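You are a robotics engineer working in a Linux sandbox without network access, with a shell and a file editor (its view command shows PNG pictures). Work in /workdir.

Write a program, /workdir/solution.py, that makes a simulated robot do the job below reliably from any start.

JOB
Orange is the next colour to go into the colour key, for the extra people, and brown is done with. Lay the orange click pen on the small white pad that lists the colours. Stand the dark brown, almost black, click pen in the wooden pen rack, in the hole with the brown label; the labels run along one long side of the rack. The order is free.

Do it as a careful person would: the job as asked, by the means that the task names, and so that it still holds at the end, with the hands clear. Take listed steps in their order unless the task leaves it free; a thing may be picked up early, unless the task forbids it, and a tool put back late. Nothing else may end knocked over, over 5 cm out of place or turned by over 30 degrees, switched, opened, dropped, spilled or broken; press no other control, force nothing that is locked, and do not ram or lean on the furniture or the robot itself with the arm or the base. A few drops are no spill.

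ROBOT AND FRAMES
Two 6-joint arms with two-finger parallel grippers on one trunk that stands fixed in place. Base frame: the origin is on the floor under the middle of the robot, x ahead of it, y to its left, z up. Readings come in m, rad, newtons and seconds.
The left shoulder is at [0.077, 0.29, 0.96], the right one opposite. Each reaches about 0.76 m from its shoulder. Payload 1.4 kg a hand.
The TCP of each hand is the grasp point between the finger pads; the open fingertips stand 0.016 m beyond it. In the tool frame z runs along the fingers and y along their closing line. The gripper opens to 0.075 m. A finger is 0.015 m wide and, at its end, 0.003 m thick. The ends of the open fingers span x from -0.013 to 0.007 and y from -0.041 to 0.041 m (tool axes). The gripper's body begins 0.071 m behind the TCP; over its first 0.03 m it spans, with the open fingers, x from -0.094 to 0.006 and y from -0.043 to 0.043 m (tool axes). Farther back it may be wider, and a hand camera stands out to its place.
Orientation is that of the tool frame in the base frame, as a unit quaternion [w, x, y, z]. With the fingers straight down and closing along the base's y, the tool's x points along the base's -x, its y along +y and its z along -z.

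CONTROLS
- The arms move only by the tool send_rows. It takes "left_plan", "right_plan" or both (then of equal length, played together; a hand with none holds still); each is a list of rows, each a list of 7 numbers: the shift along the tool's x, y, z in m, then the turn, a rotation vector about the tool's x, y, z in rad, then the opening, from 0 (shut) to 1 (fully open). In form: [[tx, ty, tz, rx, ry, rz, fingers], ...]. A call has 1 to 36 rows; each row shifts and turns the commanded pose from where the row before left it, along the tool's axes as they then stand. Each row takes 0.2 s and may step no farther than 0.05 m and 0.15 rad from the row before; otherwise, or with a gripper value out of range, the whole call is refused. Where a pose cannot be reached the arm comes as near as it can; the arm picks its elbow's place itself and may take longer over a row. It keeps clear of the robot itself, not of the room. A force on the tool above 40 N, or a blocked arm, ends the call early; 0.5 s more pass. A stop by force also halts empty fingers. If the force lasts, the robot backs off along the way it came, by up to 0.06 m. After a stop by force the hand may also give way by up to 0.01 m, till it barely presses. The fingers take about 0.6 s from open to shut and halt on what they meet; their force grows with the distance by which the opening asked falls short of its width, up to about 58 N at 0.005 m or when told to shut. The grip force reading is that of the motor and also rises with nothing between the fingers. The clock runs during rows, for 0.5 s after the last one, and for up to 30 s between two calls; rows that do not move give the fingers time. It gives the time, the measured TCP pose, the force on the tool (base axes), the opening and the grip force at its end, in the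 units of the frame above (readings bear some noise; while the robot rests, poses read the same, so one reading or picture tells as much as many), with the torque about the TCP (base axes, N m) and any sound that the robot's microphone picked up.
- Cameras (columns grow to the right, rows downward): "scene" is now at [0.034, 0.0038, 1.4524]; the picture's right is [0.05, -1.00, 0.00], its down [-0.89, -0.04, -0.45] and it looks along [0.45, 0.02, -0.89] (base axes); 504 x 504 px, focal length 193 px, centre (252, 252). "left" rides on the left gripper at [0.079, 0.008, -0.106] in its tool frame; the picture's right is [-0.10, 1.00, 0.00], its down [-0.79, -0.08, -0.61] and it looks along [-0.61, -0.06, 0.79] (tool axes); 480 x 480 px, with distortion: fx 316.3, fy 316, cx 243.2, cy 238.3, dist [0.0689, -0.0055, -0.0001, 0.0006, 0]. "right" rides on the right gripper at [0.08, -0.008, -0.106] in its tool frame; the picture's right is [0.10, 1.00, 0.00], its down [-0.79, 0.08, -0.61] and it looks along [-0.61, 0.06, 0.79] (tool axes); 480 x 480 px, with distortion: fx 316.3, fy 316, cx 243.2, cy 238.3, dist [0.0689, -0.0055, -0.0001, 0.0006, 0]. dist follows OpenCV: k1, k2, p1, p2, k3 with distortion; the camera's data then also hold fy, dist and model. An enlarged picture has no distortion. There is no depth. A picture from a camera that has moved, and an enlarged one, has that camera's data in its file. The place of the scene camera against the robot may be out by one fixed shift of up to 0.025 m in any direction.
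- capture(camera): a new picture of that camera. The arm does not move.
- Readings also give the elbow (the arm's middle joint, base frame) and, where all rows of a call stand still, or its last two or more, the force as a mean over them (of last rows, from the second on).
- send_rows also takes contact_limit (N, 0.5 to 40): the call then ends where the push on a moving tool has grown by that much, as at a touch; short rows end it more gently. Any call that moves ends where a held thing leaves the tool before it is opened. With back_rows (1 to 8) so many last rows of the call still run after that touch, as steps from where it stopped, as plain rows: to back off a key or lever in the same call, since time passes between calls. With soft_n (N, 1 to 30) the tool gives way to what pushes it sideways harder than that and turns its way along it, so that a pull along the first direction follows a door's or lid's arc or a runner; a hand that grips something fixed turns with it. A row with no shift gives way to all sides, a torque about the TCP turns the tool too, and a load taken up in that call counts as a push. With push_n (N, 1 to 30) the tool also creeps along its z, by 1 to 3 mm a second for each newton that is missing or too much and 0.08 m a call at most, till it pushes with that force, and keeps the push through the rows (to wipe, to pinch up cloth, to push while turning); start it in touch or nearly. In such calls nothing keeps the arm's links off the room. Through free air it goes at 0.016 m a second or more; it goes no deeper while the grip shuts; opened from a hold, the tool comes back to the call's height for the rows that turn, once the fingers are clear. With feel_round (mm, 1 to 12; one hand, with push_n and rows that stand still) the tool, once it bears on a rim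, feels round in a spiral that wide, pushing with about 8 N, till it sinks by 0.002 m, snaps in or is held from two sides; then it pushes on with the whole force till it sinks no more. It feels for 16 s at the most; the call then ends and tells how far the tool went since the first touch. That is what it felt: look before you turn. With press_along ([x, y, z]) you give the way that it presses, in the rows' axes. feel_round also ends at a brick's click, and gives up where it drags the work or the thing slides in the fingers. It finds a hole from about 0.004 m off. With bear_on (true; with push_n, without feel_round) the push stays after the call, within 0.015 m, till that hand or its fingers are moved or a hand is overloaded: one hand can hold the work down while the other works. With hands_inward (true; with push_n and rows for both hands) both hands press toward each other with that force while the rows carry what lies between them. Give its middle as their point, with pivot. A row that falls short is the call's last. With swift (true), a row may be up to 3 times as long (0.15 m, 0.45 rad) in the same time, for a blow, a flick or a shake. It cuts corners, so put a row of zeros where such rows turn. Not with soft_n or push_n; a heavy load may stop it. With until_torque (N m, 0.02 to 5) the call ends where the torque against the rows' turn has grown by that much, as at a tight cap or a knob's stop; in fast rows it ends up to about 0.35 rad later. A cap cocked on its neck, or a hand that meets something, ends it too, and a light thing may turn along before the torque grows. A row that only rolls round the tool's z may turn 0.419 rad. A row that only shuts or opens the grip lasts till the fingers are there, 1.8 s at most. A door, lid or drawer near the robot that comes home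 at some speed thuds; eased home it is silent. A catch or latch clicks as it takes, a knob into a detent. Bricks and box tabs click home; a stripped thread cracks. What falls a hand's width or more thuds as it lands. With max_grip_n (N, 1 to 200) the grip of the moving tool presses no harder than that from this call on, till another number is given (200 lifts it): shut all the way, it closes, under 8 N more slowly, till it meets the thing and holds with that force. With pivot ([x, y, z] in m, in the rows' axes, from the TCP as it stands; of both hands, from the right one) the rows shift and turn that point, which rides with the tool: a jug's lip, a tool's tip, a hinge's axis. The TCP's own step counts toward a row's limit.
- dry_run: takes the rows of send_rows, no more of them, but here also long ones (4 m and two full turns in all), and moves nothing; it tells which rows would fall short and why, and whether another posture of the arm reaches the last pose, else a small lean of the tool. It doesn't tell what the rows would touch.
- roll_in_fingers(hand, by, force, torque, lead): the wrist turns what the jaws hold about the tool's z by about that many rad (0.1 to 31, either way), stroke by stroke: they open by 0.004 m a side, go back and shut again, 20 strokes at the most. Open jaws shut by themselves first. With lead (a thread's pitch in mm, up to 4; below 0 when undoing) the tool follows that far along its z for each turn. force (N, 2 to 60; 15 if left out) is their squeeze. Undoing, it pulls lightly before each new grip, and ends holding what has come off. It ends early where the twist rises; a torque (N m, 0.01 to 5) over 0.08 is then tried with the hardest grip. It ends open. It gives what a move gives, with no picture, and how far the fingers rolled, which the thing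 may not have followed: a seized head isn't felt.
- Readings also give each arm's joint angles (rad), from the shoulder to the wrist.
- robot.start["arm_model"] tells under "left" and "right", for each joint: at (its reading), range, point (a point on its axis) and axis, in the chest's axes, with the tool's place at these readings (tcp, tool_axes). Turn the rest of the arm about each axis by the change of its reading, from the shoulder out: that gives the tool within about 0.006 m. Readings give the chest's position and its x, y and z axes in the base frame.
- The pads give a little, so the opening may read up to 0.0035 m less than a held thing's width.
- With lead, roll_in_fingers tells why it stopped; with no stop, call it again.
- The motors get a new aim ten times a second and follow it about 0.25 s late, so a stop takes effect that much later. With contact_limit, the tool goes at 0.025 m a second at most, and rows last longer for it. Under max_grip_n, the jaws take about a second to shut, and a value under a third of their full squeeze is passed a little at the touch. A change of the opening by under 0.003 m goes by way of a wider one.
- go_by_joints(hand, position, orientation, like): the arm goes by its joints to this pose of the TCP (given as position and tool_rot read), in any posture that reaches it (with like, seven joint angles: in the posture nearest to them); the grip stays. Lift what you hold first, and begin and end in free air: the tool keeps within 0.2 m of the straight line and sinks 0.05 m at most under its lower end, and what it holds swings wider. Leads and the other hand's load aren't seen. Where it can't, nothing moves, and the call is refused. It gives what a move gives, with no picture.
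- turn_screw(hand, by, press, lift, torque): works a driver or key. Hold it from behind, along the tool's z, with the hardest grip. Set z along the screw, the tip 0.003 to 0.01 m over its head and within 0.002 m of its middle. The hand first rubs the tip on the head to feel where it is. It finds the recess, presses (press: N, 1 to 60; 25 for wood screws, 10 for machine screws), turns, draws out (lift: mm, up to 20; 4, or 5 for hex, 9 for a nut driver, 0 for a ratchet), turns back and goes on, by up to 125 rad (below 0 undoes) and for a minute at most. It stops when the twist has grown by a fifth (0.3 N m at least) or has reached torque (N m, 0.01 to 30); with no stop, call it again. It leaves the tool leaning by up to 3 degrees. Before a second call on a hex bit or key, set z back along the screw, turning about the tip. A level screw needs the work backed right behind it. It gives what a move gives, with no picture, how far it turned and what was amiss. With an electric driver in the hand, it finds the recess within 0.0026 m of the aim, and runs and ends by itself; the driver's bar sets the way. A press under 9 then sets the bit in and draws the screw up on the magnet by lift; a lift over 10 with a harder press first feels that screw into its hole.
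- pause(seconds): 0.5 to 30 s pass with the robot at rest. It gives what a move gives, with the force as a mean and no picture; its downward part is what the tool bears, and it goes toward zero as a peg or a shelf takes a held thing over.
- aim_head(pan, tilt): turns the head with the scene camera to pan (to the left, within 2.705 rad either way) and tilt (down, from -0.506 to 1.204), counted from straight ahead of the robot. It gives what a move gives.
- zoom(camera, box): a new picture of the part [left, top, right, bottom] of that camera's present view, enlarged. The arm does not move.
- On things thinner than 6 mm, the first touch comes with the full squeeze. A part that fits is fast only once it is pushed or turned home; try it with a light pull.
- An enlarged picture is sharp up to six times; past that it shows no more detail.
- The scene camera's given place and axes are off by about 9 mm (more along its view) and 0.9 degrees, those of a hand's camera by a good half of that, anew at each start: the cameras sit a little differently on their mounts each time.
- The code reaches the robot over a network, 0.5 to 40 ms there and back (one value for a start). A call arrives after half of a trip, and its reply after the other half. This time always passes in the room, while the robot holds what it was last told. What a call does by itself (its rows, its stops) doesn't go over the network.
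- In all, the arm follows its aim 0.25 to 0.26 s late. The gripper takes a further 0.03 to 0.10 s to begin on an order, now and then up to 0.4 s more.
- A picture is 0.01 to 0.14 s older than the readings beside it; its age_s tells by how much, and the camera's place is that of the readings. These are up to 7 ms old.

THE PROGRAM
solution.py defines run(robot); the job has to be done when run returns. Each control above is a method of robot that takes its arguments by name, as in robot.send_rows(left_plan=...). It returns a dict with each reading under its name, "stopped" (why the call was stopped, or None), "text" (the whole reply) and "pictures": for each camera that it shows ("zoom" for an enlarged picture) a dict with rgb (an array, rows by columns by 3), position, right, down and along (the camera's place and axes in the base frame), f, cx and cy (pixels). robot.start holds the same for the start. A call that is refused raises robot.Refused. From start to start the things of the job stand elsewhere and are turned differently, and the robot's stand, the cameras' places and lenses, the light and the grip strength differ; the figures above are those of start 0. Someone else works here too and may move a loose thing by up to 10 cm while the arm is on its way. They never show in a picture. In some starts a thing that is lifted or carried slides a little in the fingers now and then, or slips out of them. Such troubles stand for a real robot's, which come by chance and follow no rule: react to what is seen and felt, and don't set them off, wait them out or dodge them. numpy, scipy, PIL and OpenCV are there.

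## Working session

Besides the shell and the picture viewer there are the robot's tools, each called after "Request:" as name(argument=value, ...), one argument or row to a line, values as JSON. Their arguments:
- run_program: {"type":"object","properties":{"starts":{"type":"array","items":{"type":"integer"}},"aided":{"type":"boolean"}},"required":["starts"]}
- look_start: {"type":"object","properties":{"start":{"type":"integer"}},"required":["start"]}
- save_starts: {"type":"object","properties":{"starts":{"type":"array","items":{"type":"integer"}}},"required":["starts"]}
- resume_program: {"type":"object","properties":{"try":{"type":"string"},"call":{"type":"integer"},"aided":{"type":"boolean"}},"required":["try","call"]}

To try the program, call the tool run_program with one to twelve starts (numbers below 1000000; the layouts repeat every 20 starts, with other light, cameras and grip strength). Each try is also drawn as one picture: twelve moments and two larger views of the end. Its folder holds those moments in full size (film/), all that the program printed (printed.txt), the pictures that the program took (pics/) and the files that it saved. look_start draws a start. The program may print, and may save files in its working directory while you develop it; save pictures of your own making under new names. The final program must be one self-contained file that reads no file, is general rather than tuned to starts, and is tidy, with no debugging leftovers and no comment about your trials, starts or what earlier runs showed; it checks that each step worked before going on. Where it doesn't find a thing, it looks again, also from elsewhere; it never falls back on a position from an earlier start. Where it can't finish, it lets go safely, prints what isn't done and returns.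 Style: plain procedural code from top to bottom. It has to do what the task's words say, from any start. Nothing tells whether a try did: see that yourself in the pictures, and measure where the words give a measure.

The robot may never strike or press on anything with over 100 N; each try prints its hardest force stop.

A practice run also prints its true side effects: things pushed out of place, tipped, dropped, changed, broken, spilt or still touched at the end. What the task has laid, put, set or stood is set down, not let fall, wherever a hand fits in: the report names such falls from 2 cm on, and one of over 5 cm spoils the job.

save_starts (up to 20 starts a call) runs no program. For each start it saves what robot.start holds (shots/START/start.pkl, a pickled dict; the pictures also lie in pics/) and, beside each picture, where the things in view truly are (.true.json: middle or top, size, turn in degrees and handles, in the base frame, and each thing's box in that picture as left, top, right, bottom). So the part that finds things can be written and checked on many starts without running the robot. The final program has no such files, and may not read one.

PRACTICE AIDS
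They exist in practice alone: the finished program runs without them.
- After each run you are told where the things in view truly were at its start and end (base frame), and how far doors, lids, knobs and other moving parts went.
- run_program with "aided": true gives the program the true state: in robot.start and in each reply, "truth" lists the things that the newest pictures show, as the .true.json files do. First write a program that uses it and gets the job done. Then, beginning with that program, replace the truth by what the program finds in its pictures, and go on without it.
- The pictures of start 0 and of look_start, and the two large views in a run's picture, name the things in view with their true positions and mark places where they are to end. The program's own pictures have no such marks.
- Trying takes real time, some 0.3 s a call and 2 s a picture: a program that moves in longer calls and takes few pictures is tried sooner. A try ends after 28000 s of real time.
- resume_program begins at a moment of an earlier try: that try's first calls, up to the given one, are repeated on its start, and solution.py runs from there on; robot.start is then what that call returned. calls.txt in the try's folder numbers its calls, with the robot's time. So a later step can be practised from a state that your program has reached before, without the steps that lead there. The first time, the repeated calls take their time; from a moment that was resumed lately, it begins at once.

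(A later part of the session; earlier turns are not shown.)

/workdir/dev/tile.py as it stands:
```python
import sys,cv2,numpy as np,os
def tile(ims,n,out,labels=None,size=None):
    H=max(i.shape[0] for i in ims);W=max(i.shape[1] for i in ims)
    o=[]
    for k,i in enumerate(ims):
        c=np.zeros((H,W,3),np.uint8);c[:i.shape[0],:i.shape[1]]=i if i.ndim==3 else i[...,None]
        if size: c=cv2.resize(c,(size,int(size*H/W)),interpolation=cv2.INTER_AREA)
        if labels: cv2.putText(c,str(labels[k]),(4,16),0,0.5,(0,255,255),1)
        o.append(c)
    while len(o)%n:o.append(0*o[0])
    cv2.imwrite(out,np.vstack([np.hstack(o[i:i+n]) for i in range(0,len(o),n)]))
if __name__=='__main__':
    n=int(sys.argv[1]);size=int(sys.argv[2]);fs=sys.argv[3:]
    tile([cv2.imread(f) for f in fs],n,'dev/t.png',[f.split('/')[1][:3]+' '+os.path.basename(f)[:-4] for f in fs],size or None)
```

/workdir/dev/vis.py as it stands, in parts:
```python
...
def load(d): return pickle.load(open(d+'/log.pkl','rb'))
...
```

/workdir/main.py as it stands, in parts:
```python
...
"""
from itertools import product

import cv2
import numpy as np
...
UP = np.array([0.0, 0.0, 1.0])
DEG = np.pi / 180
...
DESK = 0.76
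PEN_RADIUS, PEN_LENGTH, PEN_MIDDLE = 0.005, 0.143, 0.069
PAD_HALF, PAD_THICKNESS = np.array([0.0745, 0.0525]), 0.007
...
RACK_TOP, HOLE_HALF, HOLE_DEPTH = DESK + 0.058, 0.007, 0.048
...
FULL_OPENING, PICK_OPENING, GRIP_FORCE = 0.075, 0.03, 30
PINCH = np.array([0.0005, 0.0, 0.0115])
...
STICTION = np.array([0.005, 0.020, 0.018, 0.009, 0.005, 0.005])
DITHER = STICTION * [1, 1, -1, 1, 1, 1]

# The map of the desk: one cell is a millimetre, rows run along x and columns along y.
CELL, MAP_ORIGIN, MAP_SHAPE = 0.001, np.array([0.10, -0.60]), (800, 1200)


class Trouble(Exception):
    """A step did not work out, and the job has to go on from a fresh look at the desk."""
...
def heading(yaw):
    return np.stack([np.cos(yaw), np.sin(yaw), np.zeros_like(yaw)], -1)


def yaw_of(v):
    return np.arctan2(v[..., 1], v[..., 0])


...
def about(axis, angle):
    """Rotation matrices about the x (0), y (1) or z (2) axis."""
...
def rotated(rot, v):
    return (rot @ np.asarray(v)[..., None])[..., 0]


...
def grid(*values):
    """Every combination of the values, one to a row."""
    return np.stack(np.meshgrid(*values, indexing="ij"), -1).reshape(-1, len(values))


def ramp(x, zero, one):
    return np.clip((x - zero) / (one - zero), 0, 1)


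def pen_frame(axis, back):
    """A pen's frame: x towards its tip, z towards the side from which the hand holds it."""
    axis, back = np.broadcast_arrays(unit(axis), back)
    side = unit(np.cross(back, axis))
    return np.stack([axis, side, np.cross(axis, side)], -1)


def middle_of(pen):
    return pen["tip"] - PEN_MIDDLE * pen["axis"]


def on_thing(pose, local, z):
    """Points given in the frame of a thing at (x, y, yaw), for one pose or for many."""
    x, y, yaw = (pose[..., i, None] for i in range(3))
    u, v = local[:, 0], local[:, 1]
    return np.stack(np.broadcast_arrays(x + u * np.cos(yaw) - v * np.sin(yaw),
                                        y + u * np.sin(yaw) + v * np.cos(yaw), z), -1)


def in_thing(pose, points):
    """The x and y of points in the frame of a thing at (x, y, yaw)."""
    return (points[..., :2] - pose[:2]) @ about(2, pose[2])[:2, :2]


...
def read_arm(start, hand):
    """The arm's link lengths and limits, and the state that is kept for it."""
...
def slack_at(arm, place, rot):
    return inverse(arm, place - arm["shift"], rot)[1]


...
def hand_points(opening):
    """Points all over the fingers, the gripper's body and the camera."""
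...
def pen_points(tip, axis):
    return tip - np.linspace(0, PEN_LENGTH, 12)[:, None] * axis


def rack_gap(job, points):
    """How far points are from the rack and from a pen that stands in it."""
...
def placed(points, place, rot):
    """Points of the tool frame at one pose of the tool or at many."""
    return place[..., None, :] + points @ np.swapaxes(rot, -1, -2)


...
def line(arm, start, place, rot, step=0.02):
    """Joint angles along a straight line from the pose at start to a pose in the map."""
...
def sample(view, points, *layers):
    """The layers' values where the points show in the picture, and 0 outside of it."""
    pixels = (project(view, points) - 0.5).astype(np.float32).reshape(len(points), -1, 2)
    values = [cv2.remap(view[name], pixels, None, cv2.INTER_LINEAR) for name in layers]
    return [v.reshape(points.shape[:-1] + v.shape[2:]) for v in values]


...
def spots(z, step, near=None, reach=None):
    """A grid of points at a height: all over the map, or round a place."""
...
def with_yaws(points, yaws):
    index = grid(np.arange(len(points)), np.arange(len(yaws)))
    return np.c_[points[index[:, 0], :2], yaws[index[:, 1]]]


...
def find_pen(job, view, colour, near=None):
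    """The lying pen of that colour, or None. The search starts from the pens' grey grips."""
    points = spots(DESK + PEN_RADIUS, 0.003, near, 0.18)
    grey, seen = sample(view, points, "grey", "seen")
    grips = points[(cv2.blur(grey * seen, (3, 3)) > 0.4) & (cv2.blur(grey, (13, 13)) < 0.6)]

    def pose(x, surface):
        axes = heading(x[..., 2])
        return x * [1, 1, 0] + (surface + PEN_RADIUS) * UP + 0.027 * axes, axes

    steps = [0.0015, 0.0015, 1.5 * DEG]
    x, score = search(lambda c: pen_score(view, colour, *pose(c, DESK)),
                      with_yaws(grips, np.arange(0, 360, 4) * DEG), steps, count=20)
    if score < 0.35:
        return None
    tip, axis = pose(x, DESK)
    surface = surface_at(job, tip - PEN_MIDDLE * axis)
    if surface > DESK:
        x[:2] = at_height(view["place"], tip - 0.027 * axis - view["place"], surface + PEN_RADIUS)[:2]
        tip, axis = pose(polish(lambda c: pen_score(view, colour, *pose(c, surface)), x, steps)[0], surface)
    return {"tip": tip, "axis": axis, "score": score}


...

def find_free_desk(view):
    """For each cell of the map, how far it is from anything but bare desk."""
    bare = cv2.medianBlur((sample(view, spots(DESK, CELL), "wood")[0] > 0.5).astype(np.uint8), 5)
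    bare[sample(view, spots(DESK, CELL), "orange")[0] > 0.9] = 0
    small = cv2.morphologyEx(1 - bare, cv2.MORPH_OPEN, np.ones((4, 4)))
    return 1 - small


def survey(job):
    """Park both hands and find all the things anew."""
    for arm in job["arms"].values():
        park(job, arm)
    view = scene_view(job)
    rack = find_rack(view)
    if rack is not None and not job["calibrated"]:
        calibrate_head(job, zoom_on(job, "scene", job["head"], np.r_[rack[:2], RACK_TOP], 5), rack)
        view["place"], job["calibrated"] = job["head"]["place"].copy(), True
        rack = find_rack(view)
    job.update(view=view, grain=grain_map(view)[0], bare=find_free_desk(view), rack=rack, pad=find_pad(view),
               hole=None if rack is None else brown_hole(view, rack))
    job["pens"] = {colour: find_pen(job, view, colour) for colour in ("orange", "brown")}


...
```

```bash
cd /workdir; sed -n 345,505p main.py
```

```text
    options = []
    for rise in np.arange(0, 0.17, 0.02):
        path = line(arm, arm["q"], first + rise * UP, first_rot) if rise else [arm["q"]]
        if arm["held"] is None:
            goal = joints_for(arm, place + rise * UP, rot)
            path += list(np.linspace(path[-1], goal, int(np.abs(goal - path[-1]).max() / 0.1) + 2)[1:])
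        else:
            path += line(arm, path[-1], place + rise * UP, rot)
        path += line(arm, path[-1], place, rot) if rise else []
        options.append(((gaps(path) - wanted).min(), path))
        if options[-1][0] >= 0:
            break
    send(job, arm, max(options, key=lambda option: option[0])[1])


def settle(job, arm, place, rot, tolerance=0.0015):
    """Come to rest exactly at a near pose. A fading dither frees the joints from their friction."""
    goal = joints_for(arm, place, rot)
    for _ in range(3):
        aim = goal + arm["sag"]
        send(job, arm, [aim + DITHER * 1.5 * (1 - 0.07 * i) * (-1) ** i for i in range(10)] + [aim])
        miss = goal - inverse(arm, *read_pose(job, arm))[0]
        arm["sag"] = np.clip(arm["sag"] + 0.5 * miss, -STICTION, STICTION)
        if np.linalg.norm(read_pose(job, arm)[0] - forward(arm, goal)[0]) < tolerance:
            break


def glide(job, arm, place, rot):
    """Go slowly and straight to a near pose, with each joint's friction allowed for."""
    start = inverse(arm, *read_pose(job, arm))[0]
    path = line(arm, start, place, rot, step=0.004)
    lead = 0.65 * STICTION * np.clip((path[-1] - start) / (0.4 * STICTION), -1, 1)
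    send(job, arm, [q + arm["sag"] + lead for q in path])


def touch_down(job, arm, place, rot, surface):
    """Lower the hand till a fingertip rests lightly on the surface."""
    tips = np.concatenate([finger_corners(max(arm["opening"], 2 * PEN_RADIUS), side)[:4] for side in (-1, 1)])

    def height(at, turned):
        return placed(tips, at, turned)[:, 2].min() - surface

    glide(job, arm, place - (height(place, rot) + 0.001) * UP, rot)
    for _ in range(3):
        gap = height(*tool_pose(job, arm))
        if gap < 0.0005:
            break
        shift_by(job, arm, -min(gap + 0.001, 0.004) * UP)


def park(job, arm):
    if np.linalg.norm(tool_pose(job, arm)[0] - PARK[arm["name"]]) > 0.05:
        travel(job, arm, PARK[arm["name"]] + arm["shift"], arm["twist"] @ FINGERS_DOWN)


# ---------------------------------------------------------------- pictures

def make_view(picture):
    """A picture with its camera, and maps of the colour classes in it."""
    u, _, v = np.linalg.svd(np.array([picture["right"], picture["down"], picture["along"]]))
    rgb = cv2.GaussianBlur(picture["rgb"].astype(np.float32), (0, 0), 0.7)
    r, g, b = np.moveaxis(rgb, -1, 0)
    wood = (b + 4 < 0.5 * (r + 4)) & (g < 0.8 * r)
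    r, g, b = np.moveaxis(rgb * np.float32(np.clip(100 / np.median(r[wood]), 0.7, 1.4) if wood.any() else 1), -1, 0)
    top = np.maximum(r, np.maximum(g, b))
    tint = (top - np.minimum(r, np.minimum(g, b))) / (top + 12)
    plain = ramp(tint, 0.48, 0.32)
    dark = plain * ramp(top, 135, 100)
    return {"axes": u @ v, "place": np.array(picture["position"], float), "rgb": rgb,
            "focal": np.array([picture["f"], picture.get("fy", picture["f"])]),
            "centre": np.array([picture["cx"], picture["cy"]]), "dist": picture.get("dist", [0, 0])[:2],
            "seen": np.ones_like(top), "wood": wood.astype(np.float32), "light": np.log(r + g + b + 20),
            "plain": plain * ramp((r - b) / (top + 12), 0.3, 0.2) + dark * ramp((r - b) / (top + 12), 0.2, 0.3),
            "dark": dark, "grey": dark * ramp((r - b) / (top + 12), 0.2, 0.08) * ramp(tint, 0.3, 0.2),
            "white": ramp(tint, 0.2, 0.12) * ramp(top, 120, 160),
            "orange": ramp(r - b, 90, 130) * ramp(tint, 0.68, 0.8) * ramp(g / (r + 1), 0.22, 0.32)}


def project(view, points):
    v = (points - view["place"]) @ view["axes"].T
    x = v[..., :2] / np.maximum(v[..., 2:], 1e-3)
    r2 = np.minimum(np.sum(x * x, -1, keepdims=True), 4)
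    return x * (1 + view["dist"][0] * r2 + view["dist"][1] * r2 ** 2) * view["focal"] + view["centre"]


def rays(view, pixels):
    x = bent = (pixels - view["centre"]) / view["focal"]
    for _ in range(5):
        r2 = np.sum(x * x, -1, keepdims=True)
        x = bent / (1 + view["dist"][0] * r2 + view["dist"][1] * r2 ** 2)
    return np.concatenate([x, np.ones_like(x[..., :1])], -1) @ view["axes"]


def at_height(origin, directions, z):
    return origin + directions * (z - origin[2]) / directions[..., 2:]


def sample(view, points, *layers):
    """The layers' values where the points show in the picture, and 0 outside of it."""
    pixels = (project(view, points) - 0.5).astype(np.float32).reshape(len(points), -1, 2)
    values = [cv2.remap(view[name], pixels, None, cv2.INTER_LINEAR) for name in layers]
    return [v.reshape(points.shape[:-1] + v.shape[2:]) for v in values]


def seen_mean(values, seen, axes=(1, 2)):
    """The mean over what is seen, drawn towards 0 where next to nothing is."""
    return (values * seen).sum(axes) / np.maximum(seen.sum(axes), 0.3 * np.prod([seen.shape[a] for a in axes]))


def spots(z, step, near=None, reach=None):
    """A grid of points at a height: all over the map, or round a place."""
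    low, high = MAP_ORIGIN, MAP_ORIGIN + CELL * (np.array(MAP_SHAPE) - 0.5)
    if near is not None:
        low, high = near[:2] - reach, near[:2] + reach
    x, y = np.meshgrid(np.arange(low[0], high[0], step), np.arange(low[1], high[1], step), indexing="ij")
    return np.stack([x, y, np.full_like(x, z)], -1)


def with_yaws(points, yaws):
    index = grid(np.arange(len(points)), np.arange(len(yaws)))
    return np.c_[points[index[:, 0], :2], yaws[index[:, 1]]]


def zoom_on(job, camera, view, point, times):
    """An enlarged picture round a point, taken from where the view was taken."""
    size = view["rgb"].shape[0]
    half = round(size / times / 2)
    u, v = (int(c) for c in np.clip(project(view, point), half, size - half))
    picture = call(job, "zoom", camera=camera, box=[u - half, v - half, u + half, v + half])["pictures"]["zoom"]
    return dict(make_view(picture), axes=view["axes"], place=view["place"].copy())


def scene_view(job):
    """The desk as the head sees it, pieced together from enlarged pictures."""
    size = job["head"]["rgb"].shape[0]
    side = size // 4
    tiles = [[call(job, "zoom", camera="scene", box=[u, v, u + side, v + side])["pictures"]["zoom"]
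              for u in size // 2 - 3 * side // 2 + side * np.arange(3).astype(object)]
             for v in (size // 2 - side, size // 2)]
    rgb = np.vstack([np.hstack([tile["rgb"] for tile in row]) for row in tiles])
    return dict(make_view(dict(tiles[0][0], rgb=rgb)), axes=job["head"]["axes"], place=job["head"]["place"].copy())


def grain_map(view, reach=np.inf):
    """The wood grain seen from straight above, and where it is seen."""
    cells = spots(DESK, CELL)
    light, wood, seen = sample(view, cells, "light", "wood", "seen")
    usable = (wood * seen > 0.9) & (np.linalg.norm(cells - view["place"], axis=-1) < reach)
    usable = cv2.erode(usable.astype(np.uint8), np.ones((5, 5))).astype(np.float32)

    def smooth(image, sigma):
        return cv2.GaussianBlur(image * usable, (0, 0), sigma) / (cv2.GaussianBlur(usable, (0, 0), sigma) + 1e-4)

    band = smooth(light, 1) - smooth(light, 4)
    return band / np.sqrt(smooth(band * band, 8) + 1e-4) * usable, usable


def match_grain(job, view, reach):
    """Places on the desk as a view has them, and where the map has the same grain."""
    grain, usable = grain_map(view, 3.3 * (view["place"][2] - DESK))
    half = 16
```

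```bash
cd /workdir; cat dev/feas.py | head -120; cat runs/008_start12/trace.txt runs/008_start12/calls.txt | head -60; cat shots/0/pics/*scene*.true.json | head -c 3000
```

```text
import pickle,json,sys;sys.path.insert(0,'dev')
from kin import *
np.set_printoptions(precision=4,suppress=True,linewidth=200)
for s in (0,2,6):
  d=pickle.load(open(f'shots/{s}/start.pkl','rb'))
  for h in('left','right'):
    a=make_arm(d,h);q=np.array(d[h+'_joint angles'])[[0,1,3,4,5,6]];p,R=pose(d,h)
    p2,R2,_=fk(a,q);print(h,{k:v for k,v in a.items() if k!='lim'} if s==0 else '',p2-p,Rot.from_matrix(R2.T@R).as_rotvec(),ik(a,p,R)-q)
arms={h:make_arm(d,h) for h in('left','right')}
def frame(dirv,back,flip,t):
    # dirv: tip direction, back: unit vector from pen toward the hand
    z=-back*np.cos(t)+dirv*np.sin(t);x=flip*(dirv*np.cos(t)+back*np.sin(t));return np.c_[x,np.cross(z,x),z]
t=np.radians(25)
for hole in([0.412,0.21],[0.306,0.175],[0.377,0.104],[0.377,0.246]):
  print('hole',hole)
  for h in arms:
    for flip in(1,-1):
        line=''
        for az in range(-180,180,15):
            b=np.array([np.cos(np.radians(az)),np.sin(np.radians(az)),0]);R=frame(np.array([0,0,-1.]),b,flip,t)
            m=min(margin(arms[h],ik(arms[h],np.r_[hole,z]-0.012*R[:,2],R)) for z in(0.853,0.93))
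            line+=f'{az}:{m:.2f} ' if m>0.05 else ''
        print('  ',h,flip,line)
for pen in([0.3,0.05],[0.3,-0.09],[0.5,0.03],[0.38,-0.13]):
  print('pen',pen)
  for h in arms:
    for flip in(1,-1):
        line=''
        for az in range(-180,180,10):
            dv=np.array([np.cos(np.radians(az)),np.sin(np.radians(az)),0]);R=frame(dv,np.array([0,0,1.]),flip,t)
            m=min(margin(arms[h],ik(arms[h],np.r_[pen,z]-0.015*dv-0.012*R[:,2],R)) for z in(0.765,0.83))
            line+='#' if m>0.2 else '+' if m>0.08 else '.'
        print(f'   {h:6}{flip:3}',line)
13 [0.3435 0.0868 2.3493] [ 0.6129 -0.3835  2.4304] [0.3526 0.0775 0.818 ] {'orange': {'tip': array([ 0.4902, -0.2107,  0.765 ]), 'axis': array([0.9953, 0.0964, 0.    ]), 'score': np.float64(0.6765450212607781)}, 'brown': {'tip': array([ 0.3718, -0.1644,  0.765 ]), 'axis': array([ 0.6585, -0.7526,  0.    ]), 'score': np.float64(0.7941583002782945)}} [ 0.0411 -0.0001  1.4442]
16 right [-0.0007  0.0008  0.1368]
19 left [ 0.0071 -0.0067  0.1332]
real 61
1 0.8 s go_by_joints
2 1.5 s go_by_joints
3 2.6 s aim_head
4 2.6 s capture
5 5.0 s send_rows
6 10.8 s send_rows
7 10.8 s zoom
8 10.8 s zoom
9 10.8 s zoom
10 10.9 s zoom
11 10.9 s zoom
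12 10.9 s zoom
13 14.9 s zoom
14 30.0 s capture
15 31.5 s send_rows
16 31.5 s capture
17 32.0 s capture
18 33.4 s send_rows
19 33.5 s capture
{"time_s": 0.0, "things": [{"name": "orange click pen", "centre": [0.498, -0.135, 0.765], "size": [0.134, 0.01, 0.01], "yaw": 164.0, "tilt": 0, "foot_top_z": [0.76, 0.77], "box": [283, 214, 292, 239]}, {"name": "color key pad", "centre": [0.655, -0.121, 0.763], "size": [0.105, 0.149, 0.007], "yaw": 59.0, "tilt": 0, "foot_top_z": [0.76, 0.767], "box": [265, 184, 298, 214]}, {"name": "brown click pen", "centre": [0.418, -0.001, 0.765], "size": [0.134, 0.01, 0.01], "yaw": -179.0, "tilt": 0, "foot_top_z": [0.76, 0.77], "box": [254, 227, 257, 255]}, {"name": "brown rack hole", "top": [0.412, 0.21, 0.77], "size": [0.014, 0.014], "yaw": -45.0}, {"name": "pen rack", "centre": [0.403, 0.219, 0.789], "size": [0.22, 0.072, 0.058], "yaw": -45.0, "tilt": 0, "foot_top_z": [0.76, 0.818], "box": [171, 220, 224, 264]}, {"name": "orange pen clip", "centre": [0.541, -0.148, 0.772], "moves": "turns", "axis": [0.28, 0.96, 0.0], "pivot": [0.559, -0.153, 0.772], "now": -0.0, "shut_open": [0.0, 9.0]}, {"name": "brown pen clip", "centre": [0.462, 0.0, 0.772], "moves": "turns", "axis": [-0.01, 1.0, 0.0], "pivot": [0.481, 0.0, 0.772], "now": -0.0, "shut_open": [0.0, 9.0]}, {"name": "brown pen button", "centre": [0.482, 0.0, 0.765], "moves": "slides", "axis": [-1.0, -0.01, 0.0], "now": -0.0, "shut_open": [0.0, 0.008]}, {"name": "lime green pen button", "centre": [0.574, 0.121, 0.765], "moves": "slides", "axis": [0.83, -0.55, 0.0], "now": -0.0, "shut_open": [0.0, 0.008]}, {"name": "blue pen button", "centre": [0.587, 0.134, 0.765], "moves": "slides", "axis": [0.8, -0.61, 0.0], "now": 0.0035, "shut_open": [0.0, 0.008]}, {"name": "blue pen clip", "centre": [0.595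, 0.119, 0.769], "moves": "turns", "axis": [-0.3, -0.4, -0.87], "pivot": [0.581, 0.131, 0.768], "now": -0.0, "shut_open": [0.0, 9.0]}, {"name": "lime green pen clip", "centre": [0.594, 0.116, 0.765], "moves": "turns", "axis": [0.0, 0.0, 1.0], "pivot": [0.578, 0.126, 0.765], "now": -0.0, "shut_open": [0.0, 9.0]}, {"name": "coaster", "centre": [0.438, 0.382, 0.763], "size": [0.1, 0.1, 0.006], "yaw": -45.0, "tilt": 0, "foot_top_z": [0.76, 0.766], "box": [152, 223, 176, 243]}, {"name": "lime green click pen", "centre": [0.627, 0.085, 0.765], "size": [0.134, 0.01, 0.01], "yaw": -34.0, "tilt": 90, "foot_top_z": [0.76, 0.77], "box": [234, 192, 248, 206]}, {"name": "blue click pen", "centre": [0.635, 0.097, 0.765], "size": [0.134, 0.01, 0.01], "yaw": -37.0, "tilt": 60, "foot_top_z": [0.758, 0.772]}, {"name": "notepad", "centre": [0.347, 0.495, 0.763], "size": [0.127, 0.201, 0.006], "yaw": -48.0, "tilt": 0, "foot_top_z": [0.76, 0.766], "box": [106, 226, 156, 279]}]}
```

View /workdir/start0/pics/000_scene.png

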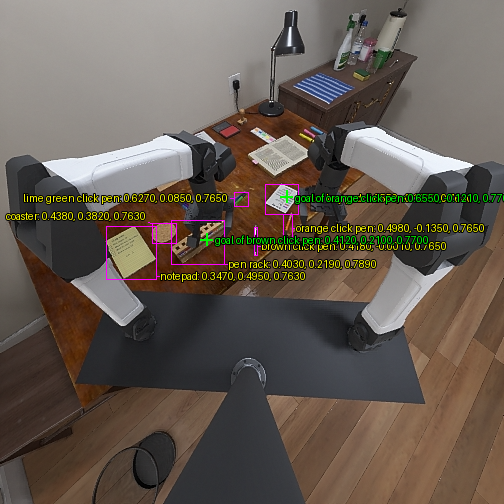

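```bash
cd /workdir; sed -n 328,346p main.py; cat > dev/layouts.py <<'E'
import json,glob,numpy as np
def things(s):
    d={}
    for f in glob.glob(f'shots/{s}/pics/*.true.json'):
        for t in json.load(open(f))['things']: d[t['name']]=t
    return d
if __name__=='__main__':
  for s in range(20):
    d=things(s)
    def g(n):
        t=d.get(n)
        return '   -   ' if t is None else '(%.3f %.3f %4d)'%(*(t.get('centre') or t.get('top'))[:2],t['yaw'])
    print(s,'O',g('orange click pen'),'B',g('brown click pen'),'P',g('color key pad'),'H',g('brown rack hole'))
E
python3 dev/layouts.py; python3 - <<'E'
import pickle,numpy as np
for s in (0,5,12):
    d=pickle.load(open(f'/workdir/shots/{s}/start.pkl','rb'))
    print(d['chest position'],d['arm_model']['right']['range'], d['left_position'], d['right_position'])
E
```

```text
def shift_by(job, arm, offset, stride=0.015):
    place, rot = pose_in_map(arm, *forward(arm, arm["q"]))
    send(job, arm, line(arm, arm["q"], place + offset, rot), stride)


def travel(job, arm, place, rot):
    """Go to a pose in free air, no higher on the way than the desk and the rack call for."""
    points = hand_points(arm["opening"])
    if arm["held"] is not None:
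        points = np.r_[points, pen_points(arm["held"]["tip"], arm["held"]["frame"][:, 0])]
    first, first_rot = pose_in_map(arm, *forward(arm, arm["q"]))

    def gaps(path):
        cloud = placed(points, *pose_in_map(arm, *forward(arm, np.array(path))))
        return np.c_[rack_gap(job, cloud).min(-1), cloud[..., 2].min(-1) - DESK - 0.01]

    wanted = np.minimum(gaps([arm["q"], joints_for(arm, place, rot)]).min(0) - 0.004, 0.025)
    options = []
    for rise in np.arange(0, 0.17, 0.02):
0 O (0.498 -0.135  164) B (0.418 -0.001 -179) P (0.655 -0.121   59) H (0.412 0.210  -45)
1 O (0.490 -0.087  -58) B (0.443 0.029 -151) P (0.640 -0.278   42) H (0.377 0.175  -45)
2 O (0.413 -0.107 -155) B (0.332 -0.028  -81) P (0.605 -0.232   -6) H (0.342 0.139  -45)
3 O (0.441 -0.024   87) B (0.316 0.056  124) P (0.593 -0.262   95) H (0.377 0.175  -45)
4 O (0.413 -0.086  -77) B (0.296 -0.037   60) P (0.576 -0.203 -167) H (0.342 0.139  -45)
5 O (0.447 0.040   85) B (0.285 0.085  174) P (0.541 -0.118 -133) H (0.342 0.210  -45)
6 O (0.396 -0.115  104) B (0.476 -0.007   37) P (0.650 -0.220   50) H (0.377 0.175  -45)
7 O (0.417 0.031   70) B (0.340 0.054 -131) P (0.563 -0.081  157) H (0.377 0.246  -45)
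8 O (0.586 -0.054  -37) B (0.340 0.070  -36) P (0.579 -0.183 -143) H (0.377 0.175  -45)
9 O (0.493 -0.019   75) B (0.377 0.036   -2) P (0.647 -0.243 -127) H (0.377 0.175  -45)
10 O (0.356 -0.014 -101) B (0.308 0.067 -107) P (0.482 -0.103  120) H (0.342 0.210  -45)
11 O (0.499 -0.102   -4) B (0.316 0.010  -21) P (0.653 -0.224  -82) H (0.377 0.104  -45)
12 O (0.447 -0.189    5) B (0.352 -0.086  -48) P (0.640 -0.355   49) H (0.377 0.104  -45)
13 O (0.381 -0.134  124) B (0.336 -0.156  -42) P (0.644 -0.278  108) H (0.377 0.104  -45)
14 O (0.418 0.037  139) B (0.360 -0.133  -12) P (0.576 -0.137  -81) H (0.306 0.175  -45)
15 O (0.514 -0.020  136) B (0.377 -0.078   -9) P (0.618 -0.222   98) H (0.412 0.139  -45)
16 O (0.400 -0.149   42) B (0.369 -0.004  -34) P (0.652 -0.257  -65) H (0.342 0.139  -45)
17 O (0.507 -0.117   58) B (0.377 -0.128 -120) P (0.605 -0.228  -52) H (0.342 0.139  -45)
18 O (0.413 -0.078    0) B (0.497 0.040   -9) P (0.612 -0.164  -80) H (0.377 0.175  -45)
19 O (0.398 -0.038   63) B (0.303 -0.092  -51) P (0.516 -0.123   57) H (0.341 0.139  -45)
[-0.0, -0.0001, 0.9599] [[-2.58309, 3.01942], [-1.53589, 2.05949], [0.0, 0.0], [0.03491, 3.05433], [-1.53589, 1.53589], [0.03491, 3.10669], [-2.05949, 2.05949]] [0.309, 0.129, 0.9615] [0.3516, -0.1785, 0.9618]
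[-0.0, 0.0, 0.96] [[-2.58309, 3.01942], [-1.53589, 2.05949], [0.0, 0.0], [0.03491, 3.05433], [-1.53589, 1.53589], [0.03491, 3.10669], [-2.05949, 2.05949]] [0.2974, 0.1509, 1.0056] [0.3111, -0.1179, 0.9616]
[0.0001, -0.0, 0.96] [[-2.58309, 3.01942], [-1.53589, 2.05949], [0.0, 0.0], [0.03491, 3.05433], [-1.53589, 1.53589], [0.03491, 3.10669], [-2.05949, 2.05949]] [0.2695, 0.047, 0.9618] [0.3045, -0.2513, 0.9977]
```

```bash
cd /workdir; ls runs/008_start12/pics runs/008_start12/film; python3 dev/tile.py 3 520 $(ls runs/008_start12/pics/*zoom.png | head -6)
```

```text
runs/008_start12/film:
00_0s.png
01_0s.png
02_3s.png
03_3s.png
04_3s.png
05_11s.png
06_11s.png
07_30s.png
08_30s.png
09_30s.png
10_33s.png
11_33s.png

runs/008_start12/pics:
000_left.json
000_left.png
000_right.json
000_right.png
000_scene.json
000_scene.png
004_scene.json
004_scene.png
008_zoom.json
008_zoom.png
009_zoom.json
009_zoom.png
010_zoom.json
010_zoom.png
011_zoom.json
011_zoom.png
012_zoom.json
012_zoom.png
013_zoom.json
013_zoom.png
014_zoom.json
014_zoom.png
015_right.json
015_right.png
018_right.json
018_right.png
019_left.json
019_left.png
021_left.json
021_left.png
```

View /workdir/dev/t.png

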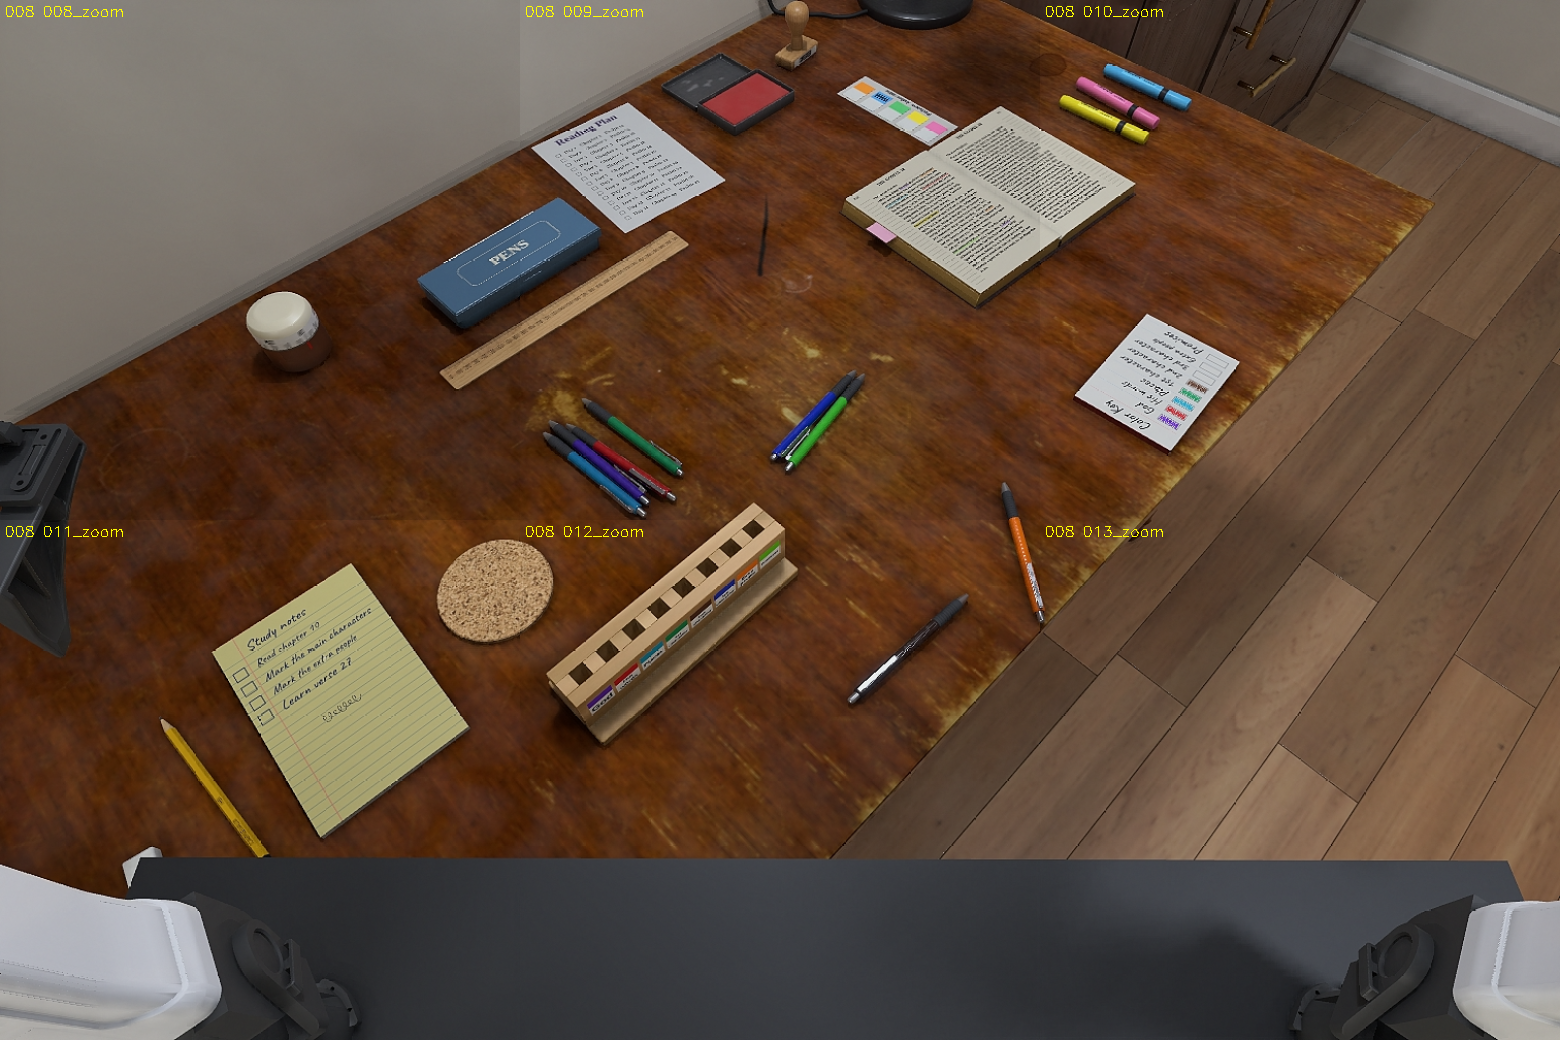

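```bash
cd /workdir; python3 - <<'E'
s=open('main.py').read()
s=s.replace("from itertools import product\n\n","")
old=s[s.index("def find_free_desk(view):"):s.index("def survey(job):")]
new='''def find_bare_desk(view):
    """The cells of the map in which the desk's deep red wood shows."""
    cells = spots(DESK, CELL)
    (r, _, b), orange = np.moveaxis(sample(view, cells, "rgb")[0], -1, 0), sample(view, cells, "orange")[0]
    blue = cv2.blur((b + 4) / (r + 4), (3, 3))
    wood = sample(view, cells, "wood")[0] > 0.5
    other = (blue > np.median(blue[wood]) + 0.17) | (orange > 0.9)
    return cv2.morphologyEx(other.astype(np.uint8), cv2.MORPH_OPEN, np.ones((3, 3))) == 0


'''
s=s.replace(old,new).replace("bare=find_free_desk(view)","bare=find_bare_desk(view)")
s=s.replace('''    return {"tip": tip, "axis": axis, "score": score}''','''    return {"tip": tip, "axis": axis}''')
s+='''

# ---------------------------------------------------------------- planning

def all_grasps():
    """Ways to hold a pen: its tip towards the camera or away, the hand's lean along it, the place held."""
    flip, lean, hold = grid([1, -1], np.arange(-35, 26, 5) * DEG, [0.025, 0.04, 0.055, 0.07, 0.08, 0.105]).T
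    axis, back = flip[:, None] * about(1, -lean)[..., 0], -about(1, -lean)[..., 2]
    return {"frame": pen_frame(axis, back), "tip": PINCH + hold[:, None] * axis,
            "cost": 0.5 * (lean / (25 * DEG)) ** 2 + 0.7 * ((hold - PEN_MIDDLE) / 0.04) ** 2,
            "upends": (flip > 0) & (lean > 14 * DEG) & (hold > 0.075) & (hold < 0.09)}


def chosen(options, index):
    return {key: value[index] for key, value in options.items()}


def lying(middle, yaw, roll):
    """A level pen, with the hand rolled about it by that much."""
    axis = heading(yaw)
    return {"tip": middle + PEN_MIDDLE * axis, "frame": pen_frame(axis, UP) @ about(0, roll)}


def tool_for(grasp, pen):
    rot = pen["frame"] @ np.swapaxes(grasp["frame"], -1, -2)
    return pen["tip"] - rotated(rot, grasp["tip"]), rot


def pose_cost(job, arm, place, rot, rise):
    """How tight it is to come straight down to these poses; infinite where it cannot be done."""
    slack = np.minimum(slack_at(arm, place, rot), slack_at(arm, place + rise * UP, rot))
    cost, able = np.full(slack.shape, np.inf), slack > 0.08
    points = hand_points(PICK_OPENING)
    cloud = placed(points, place[able], rot[able])
    gap, height = rack_gap(job, cloud).min(-1), cloud[:, points[:, 2] < -0.05, 2].min(-1) - DESK
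    tight = ramp(slack[able], 0.35, 0.08) ** 2 + ramp(gap, 0.035, 0.006) ** 2 + ramp(height, 0.04, 0.022) ** 2
    cost[able] = np.where((gap > 0.006) & (height > 0.022), 3 * tight, np.inf)
    return cost


def cost_table(job, arm, grasps, pens, rise=HOVER):
    """The cost of each grasp (rows) at each pose of the pen (columns)."""
    return np.array([pose_cost(job, arm, *tool_for(chosen(grasps, i), pens), rise) + pens["cost"]
                     for i in range(len(grasps["tip"]))])


def room_map(job, pen):
    """For each cell of the map, how far it is to the desk's edge or to anything but this pen."""
    bare = job["bare"].astype(np.uint8)
    ends = (pen_points(pen["tip"], pen["axis"])[[0, -1], :2] - MAP_ORIGIN) / CELL
    cv2.line(bare, *(tuple(int(c) for c in end[::-1]) for end in ends), 1, 26)
    return cv2.distanceTransform(bare, cv2.DIST_L2, 3) * CELL


def room_at(room, points):
    cells = np.clip(((points[..., :2] - MAP_ORIGIN) / CELL).astype(int), 0, np.array(MAP_SHAPE) - 1)
    return room[cells[..., 0], cells[..., 1]]


def pick_costs(job, arm, grasps, pen):
    """For each grasp, the cost of taking the lying pen with it, and the best roll of the hand."""
    rolls = np.array([0, -7, 7, -14, 14]) * DEG
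    poses = dict(lying(middle_of(pen), np.full(len(rolls), yaw_of(pen["axis"])), rolls), cost=(rolls / (9 * DEG)) ** 2)
    table = cost_table(job, arm, grasps, poses)
    beside = grid([0], [-PICK_OPENING / 2, PICK_OPENING / 2], [PINCH[2]])
    room = room_at(room_map(job, pen), placed(beside, *tool_for(grasps, chosen(poses, 0)))).min(-1)
    return table.min(1) + grasps["cost"] + 3 * ramp(room, 0.012, 0), rolls[table.argmin(1)]


def pad_goals(job):
    """Ways for the pen to lie on the pad: best in its middle and along its long side."""
    u, v, turn, roll = grid([-0.015, 0, 0.015], [-0.015, 0, 0.015], np.arange(0, 360, 15) * DEG,
                            np.arange(-24, 25, 8) * DEG).T
    middles = on_thing(job["pad"], np.c_[u, v], DESK + PAD_THICKNESS + PEN_RADIUS)
    cost = 1.5 * np.sin(turn) ** 2 + (u ** 2 + 2 * v ** 2) / 0.02 ** 2 + (roll / (18 * DEG)) ** 2
    return dict(lying(middles, job["pad"][2] + turn, roll), cost=cost)


def hole_goals(job):
    """Ways for the pen to stand in its hole, with the hand coming from one side or another."""
    sides = np.arange(-130, -60, 5) * DEG
    return {"tip": np.tile(job["hole"] - HOLE_DEPTH * UP, (len(sides), 1)), "frame": pen_frame(-UP, heading(sides)),
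            "cost": ((sides + 95 * DEG) / (30 * DEG)) ** 2}


def desk_goals(job, pen):
    """Ways for the pen to lie on bare desk, well clear of the edge and of other things."""
    places = with_yaws(spots(0, 0.025, middle_of(pen), 0.2).reshape(-1, 3), np.arange(0, 360, 20) * DEG)
    middles = places * [1, 1, 0] + (DESK + PEN_RADIUS) * UP
    goals = lying(middles, places[:, 2], np.zeros(len(places)))
    body = pen_points(goals["tip"][:, None], goals["frame"][:, None, :, 0])
    room = np.minimum(room_at(room_map(job, pen), body), rack_gap(job, body) - 0.01).min(-1)
    goals["cost"] = 3 * ramp(room, 0.06, 0.02) ** 2 + 4 * np.linalg.norm(middles - middle_of(pen), axis=-1)
    return chosen(goals, np.nonzero(room > 0.02)[0])


def plan_move(job, colour):
    """The arm, grasp and roll with which to take the pen, and a place to lay it first if that is easier."""
    pen, grasps, right = job["pens"][colour], all_grasps(), job["arms"]["right"]
    if colour == "orange":
        finish = cost_table(job, right, grasps, pad_goals(job), CARRY).min(1)
    else:
        finish = np.where(grasps["upends"], cost_table(job, right, grasps, hole_goals(job)).min(1), np.inf)
    costs, rolls = pick_costs(job, right, grasps, pen)
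    k = (costs + finish).argmin()
    plans = [(costs[k] + finish[k], right, chosen(grasps, k), rolls[k], None)]
    stops = desk_goals(job, pen)
    if plans[0][0] > DETOUR_COST + (finish + grasps["cost"]).min() and len(stops["cost"]):
        onward = (cost_table(job, right, grasps, stops) + (finish + grasps["cost"])[:, None]).min(0)
        stops = chosen(dict(stops, cost=onward), np.argsort(onward)[:300])
        for arm in job["arms"].values():
            costs, rolls = pick_costs(job, arm, grasps, pen)
            table = cost_table(job, arm, grasps, stops) + costs[:, None] + DETOUR_COST
            k, j = np.unravel_index(table.argmin(), table.shape)
            plans.append((table[k, j], arm, chosen(grasps, k), rolls[k], chosen(stops, j)))
    cost, *plan = min(plans, key=lambda p: p[0])
    if np.isinf(cost):
        raise Trouble(f"there is no way to take the {colour} pen to its place")
    return plan
'''
s=s.replace('''DITHER = STICTION * [1, 1, -1, 1, 1, 1]
''','''DITHER = STICTION * [1, 1, -1, 1, 1, 1]
HOVER, CARRY = 0.07, 0.04

# What it costs a plan to lay a pen down on the way and take it anew; a barely reachable pose costs 3.
DETOUR_COST = 1.5
''')
open('main.py','w').write(s)
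E
cat > dev/t_plan.py <<'E'
import sys,pickle,time;sys.path[:0]=['.','dev']
from main import *
import main
from layouts import things
np.set_printoptions(precision=3,suppress=True,linewidth=200)
def fake(s):
    d=things(s);st=pickle.load(open(f'shots/{s}/start.pkl','rb'))
    job={'arms':{h:read_arm(st,h) for h in('right','left')},'standing':None}
    job['hole']=np.r_[d['brown rack hole']['top'][:2],RACK_TOP];job['rack']=np.r_[job['hole'][:2]-0.013*heading(np.array(-45*DEG))[:2],-45*DEG]
    p=d['color key pad'];job['pad']=np.r_[p['centre'][:2],(p['yaw']+90)*DEG]
    job['pens']={}
    for c in('orange','brown'):
        t=d[c+' click pen'];a=heading(np.array(t['yaw']*DEG));job['pens'][c]={'tip':np.array(t['centre'])+0.067*a,'axis':a}
    cells=spots(DESK,CELL);bare=(cells[...,0]+cells[...,1]>0.23)&(rack_gap(job,cells)>0)&(np.abs(in_thing(job['pad'],cells))>PAD_HALF).any(-1)
    job['bare0']=bare.copy()
    for p in job['pens'].values():
        for q in pen_points(p['tip'],p['axis']): bare&=np.linalg.norm(cells-q,axis=-1)>0.01
    job['bare']=bare
    return job
for s in range(20):
    job=fake(s);out=''
    for c in('orange','brown'):
        t=time.time()
        if c=='brown': job['bare']=job['bare0']
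        try: arm,g,roll,stop=plan_move(job,c)
        except Trouble as e: out+=str(e);continue
        ax=g['frame'][:,0];f=np.sign(ax[0]);out+=f" | {c[0]} {arm['name']:5} f{f:+.0f} lean{np.degrees(np.arcsin(ax[2]*f)):4.0f} s{np.linalg.norm(g['tip']-PINCH)*1000:4.0f} roll{roll/DEG:4.0f}"
        if stop is not None: out+=f" via {(stop['tip']-PEN_MIDDLE*stop['frame'][:,0])[:2]} {yaw_of(stop['frame'][:,0])/DEG:.0f} c{stop['cost']:.1f}"
        elif c=='orange':
            G=pad_goals(job);cost=pose_cost(job,arm,*tool_for(g,G),CARRY)+G['cost'];k=cost.argmin();fr=G['frame'][k]
            out+=f" pad c{cost[k]:.1f} turn{((yaw_of(fr[:,0])-job['pad'][2])/DEG+90)%180-90:4.0f} roll{np.degrees(np.arcsin(fr[2,1])):4.0f} off{in_thing(job['pad'],G['tip'][k]-PEN_MIDDLE*fr[:,0])*1000}"
        out+=f' {time.time()-t:.1f}s'
    print(s,out)
E
python3 dev/t_plan.py
```

```text
0  | o right f+1 lean -35 s  55 roll   0 pad c0.4 turn  15 roll  -8 off[0. 0.] 1.1s | b right f+1 lean  -5 s  70 roll   0 via [ 0.42  -0.001] -40 c0.8 8.2s
1  | o right f-1 lean -25 s  80 roll   0 pad c0.3 turn  15 roll   8 off[0. 0.] 1.8s | b left  f+1 lean  -5 s  70 roll   0 via [ 0.395 -0.02 ] 120 c1.1 7.8s
2  | o right f+1 lean -20 s  70 roll   0 pad c0.4 turn -15 roll   8 off[0. 0.] 2.4s | b left  f-1 lean   0 s  70 roll   0 via [ 0.332 -0.001] -40 c0.9 5.8s
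3  | o right f-1 lean -20 s  70 roll   0 pad c0.0 turn  -0 roll   0 off[0. 0.] 2.9s | b right f+1 lean  20 s  80 roll   0 0.4s
4  | o right f+1 lean   0 s  70 roll   0 pad c0.2 turn   0 roll   8 off[-0.  0.] 3.2s | b right f-1 lean   0 s  70 roll   0 via [ 0.345 -0.014] 140 c1.0 5.1s
5  | o right f-1 lean -20 s  70 roll   0 pad c0.0 turn   0 roll   0 off[-0.  0.] 3.2s | b right f+1 lean  -5 s  70 roll   0 via [0.287 0.085] 140 c0.8 6.6s
6  | o right f-1 lean -30 s  80 roll   0 pad c0.3 turn  15 roll   8 off[0. 0.] 1.6s | b right f-1 lean -15 s  70 roll   0 via [ 0.449 -0.033] -40 c1.0 6.8s
7  | o right f-1 lean -20 s  70 roll   0 pad c0.2 turn   0 roll  -8 off[0. 0.] 2.5s | b left  f+1 lean   0 s  70 roll   0 via [0.341 0.056] 140 c0.8 7.8s
8  | o right f+1 lean  20 s 105 roll   7 pad c0.1 turn   0 roll   0 off[0. 0.] 5.9s | b right f+1 lean  20 s  80 roll   0 0.3s
9  | o right f-1 lean -30 s  80 roll   0 pad c0.2 turn   0 roll   8 off[ 0. -0.] 1.6s | b right f-1 lean -10 s  80 roll   0 via [0.375 0.036] -40 c0.9 7.3s
10  | o right f+1 lean  -5 s  70 roll   0 pad c0.0 turn   0 roll   0 off[0. 0.] 4.2s | b left  f-1 lean   0 s  70 roll   0 via [0.309 0.069] -20 c0.8 6.3s
11  | o right f-1 lean -30 s  80 roll   0 pad c0.0 turn   0 roll   0 off[0. 0.] 1.6s | b right f+1 lean  20 s  80 roll   0 0.4s
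12  | o right f-1 lean -30 s  55 roll   0 pad c0.4 turn   0 roll   8 off[0. 0.] 1.7s | b right f+1 lean  20 s  80 roll   0 0.3s
13  | o right f+1 lean -20 s  25 roll   0 pad c0.1 turn -15 roll   0 off[0. 0.] 5.8s | b right f+1 lean  20 s  80 roll   0 4.3s
14  | o right f-1 lean -20 s  70 roll  -7 pad c0.0 turn   0 roll   0 off[0. 0.] 2.5s | b right f-1 lean   0 s  25 roll   0 via [ 0.383 -0.058] -40 c1.1 5.3s
15  | o right f+1 lean -15 s  25 roll  -7 pad c0.1 turn   0 roll   0 off[0. 0.] 5.0s | b right f-1 lean   0 s  70 roll   0 via [ 0.4   -0.078] -40 c0.9 6.3s
16  | o right f-1 lean -30 s  70 roll   0 pad c0.2 turn   0 roll  -8 off[ 0. -0.] 1.5s | b right f+1 lean  20 s  80 roll   0 0.3s
17  | o right f-1 lean -20 s  80 roll   0 pad c0.1 turn -15 roll   0 off[0. 0.] 2.4s | b right f+1 lean   5 s  70 roll   0 via [ 0.403 -0.076] -40 c1.0 5.0s
18  | o right f-1 lean -25 s  80 roll   0 pad c0.0 turn   0 roll   0 off[0. 0.] 1.9s | b left  f-1 lean -15 s  70 roll   0 via [ 0.42 -0.01] -40 c1.2 6.2s
19  | o right f-1 lean  -5 s  80 roll   0 pad c0.0 turn   0 roll   0 off[ 0. -0.] 4.2s | b right f+1 lean  20 s  80 roll   0 5.3s
```

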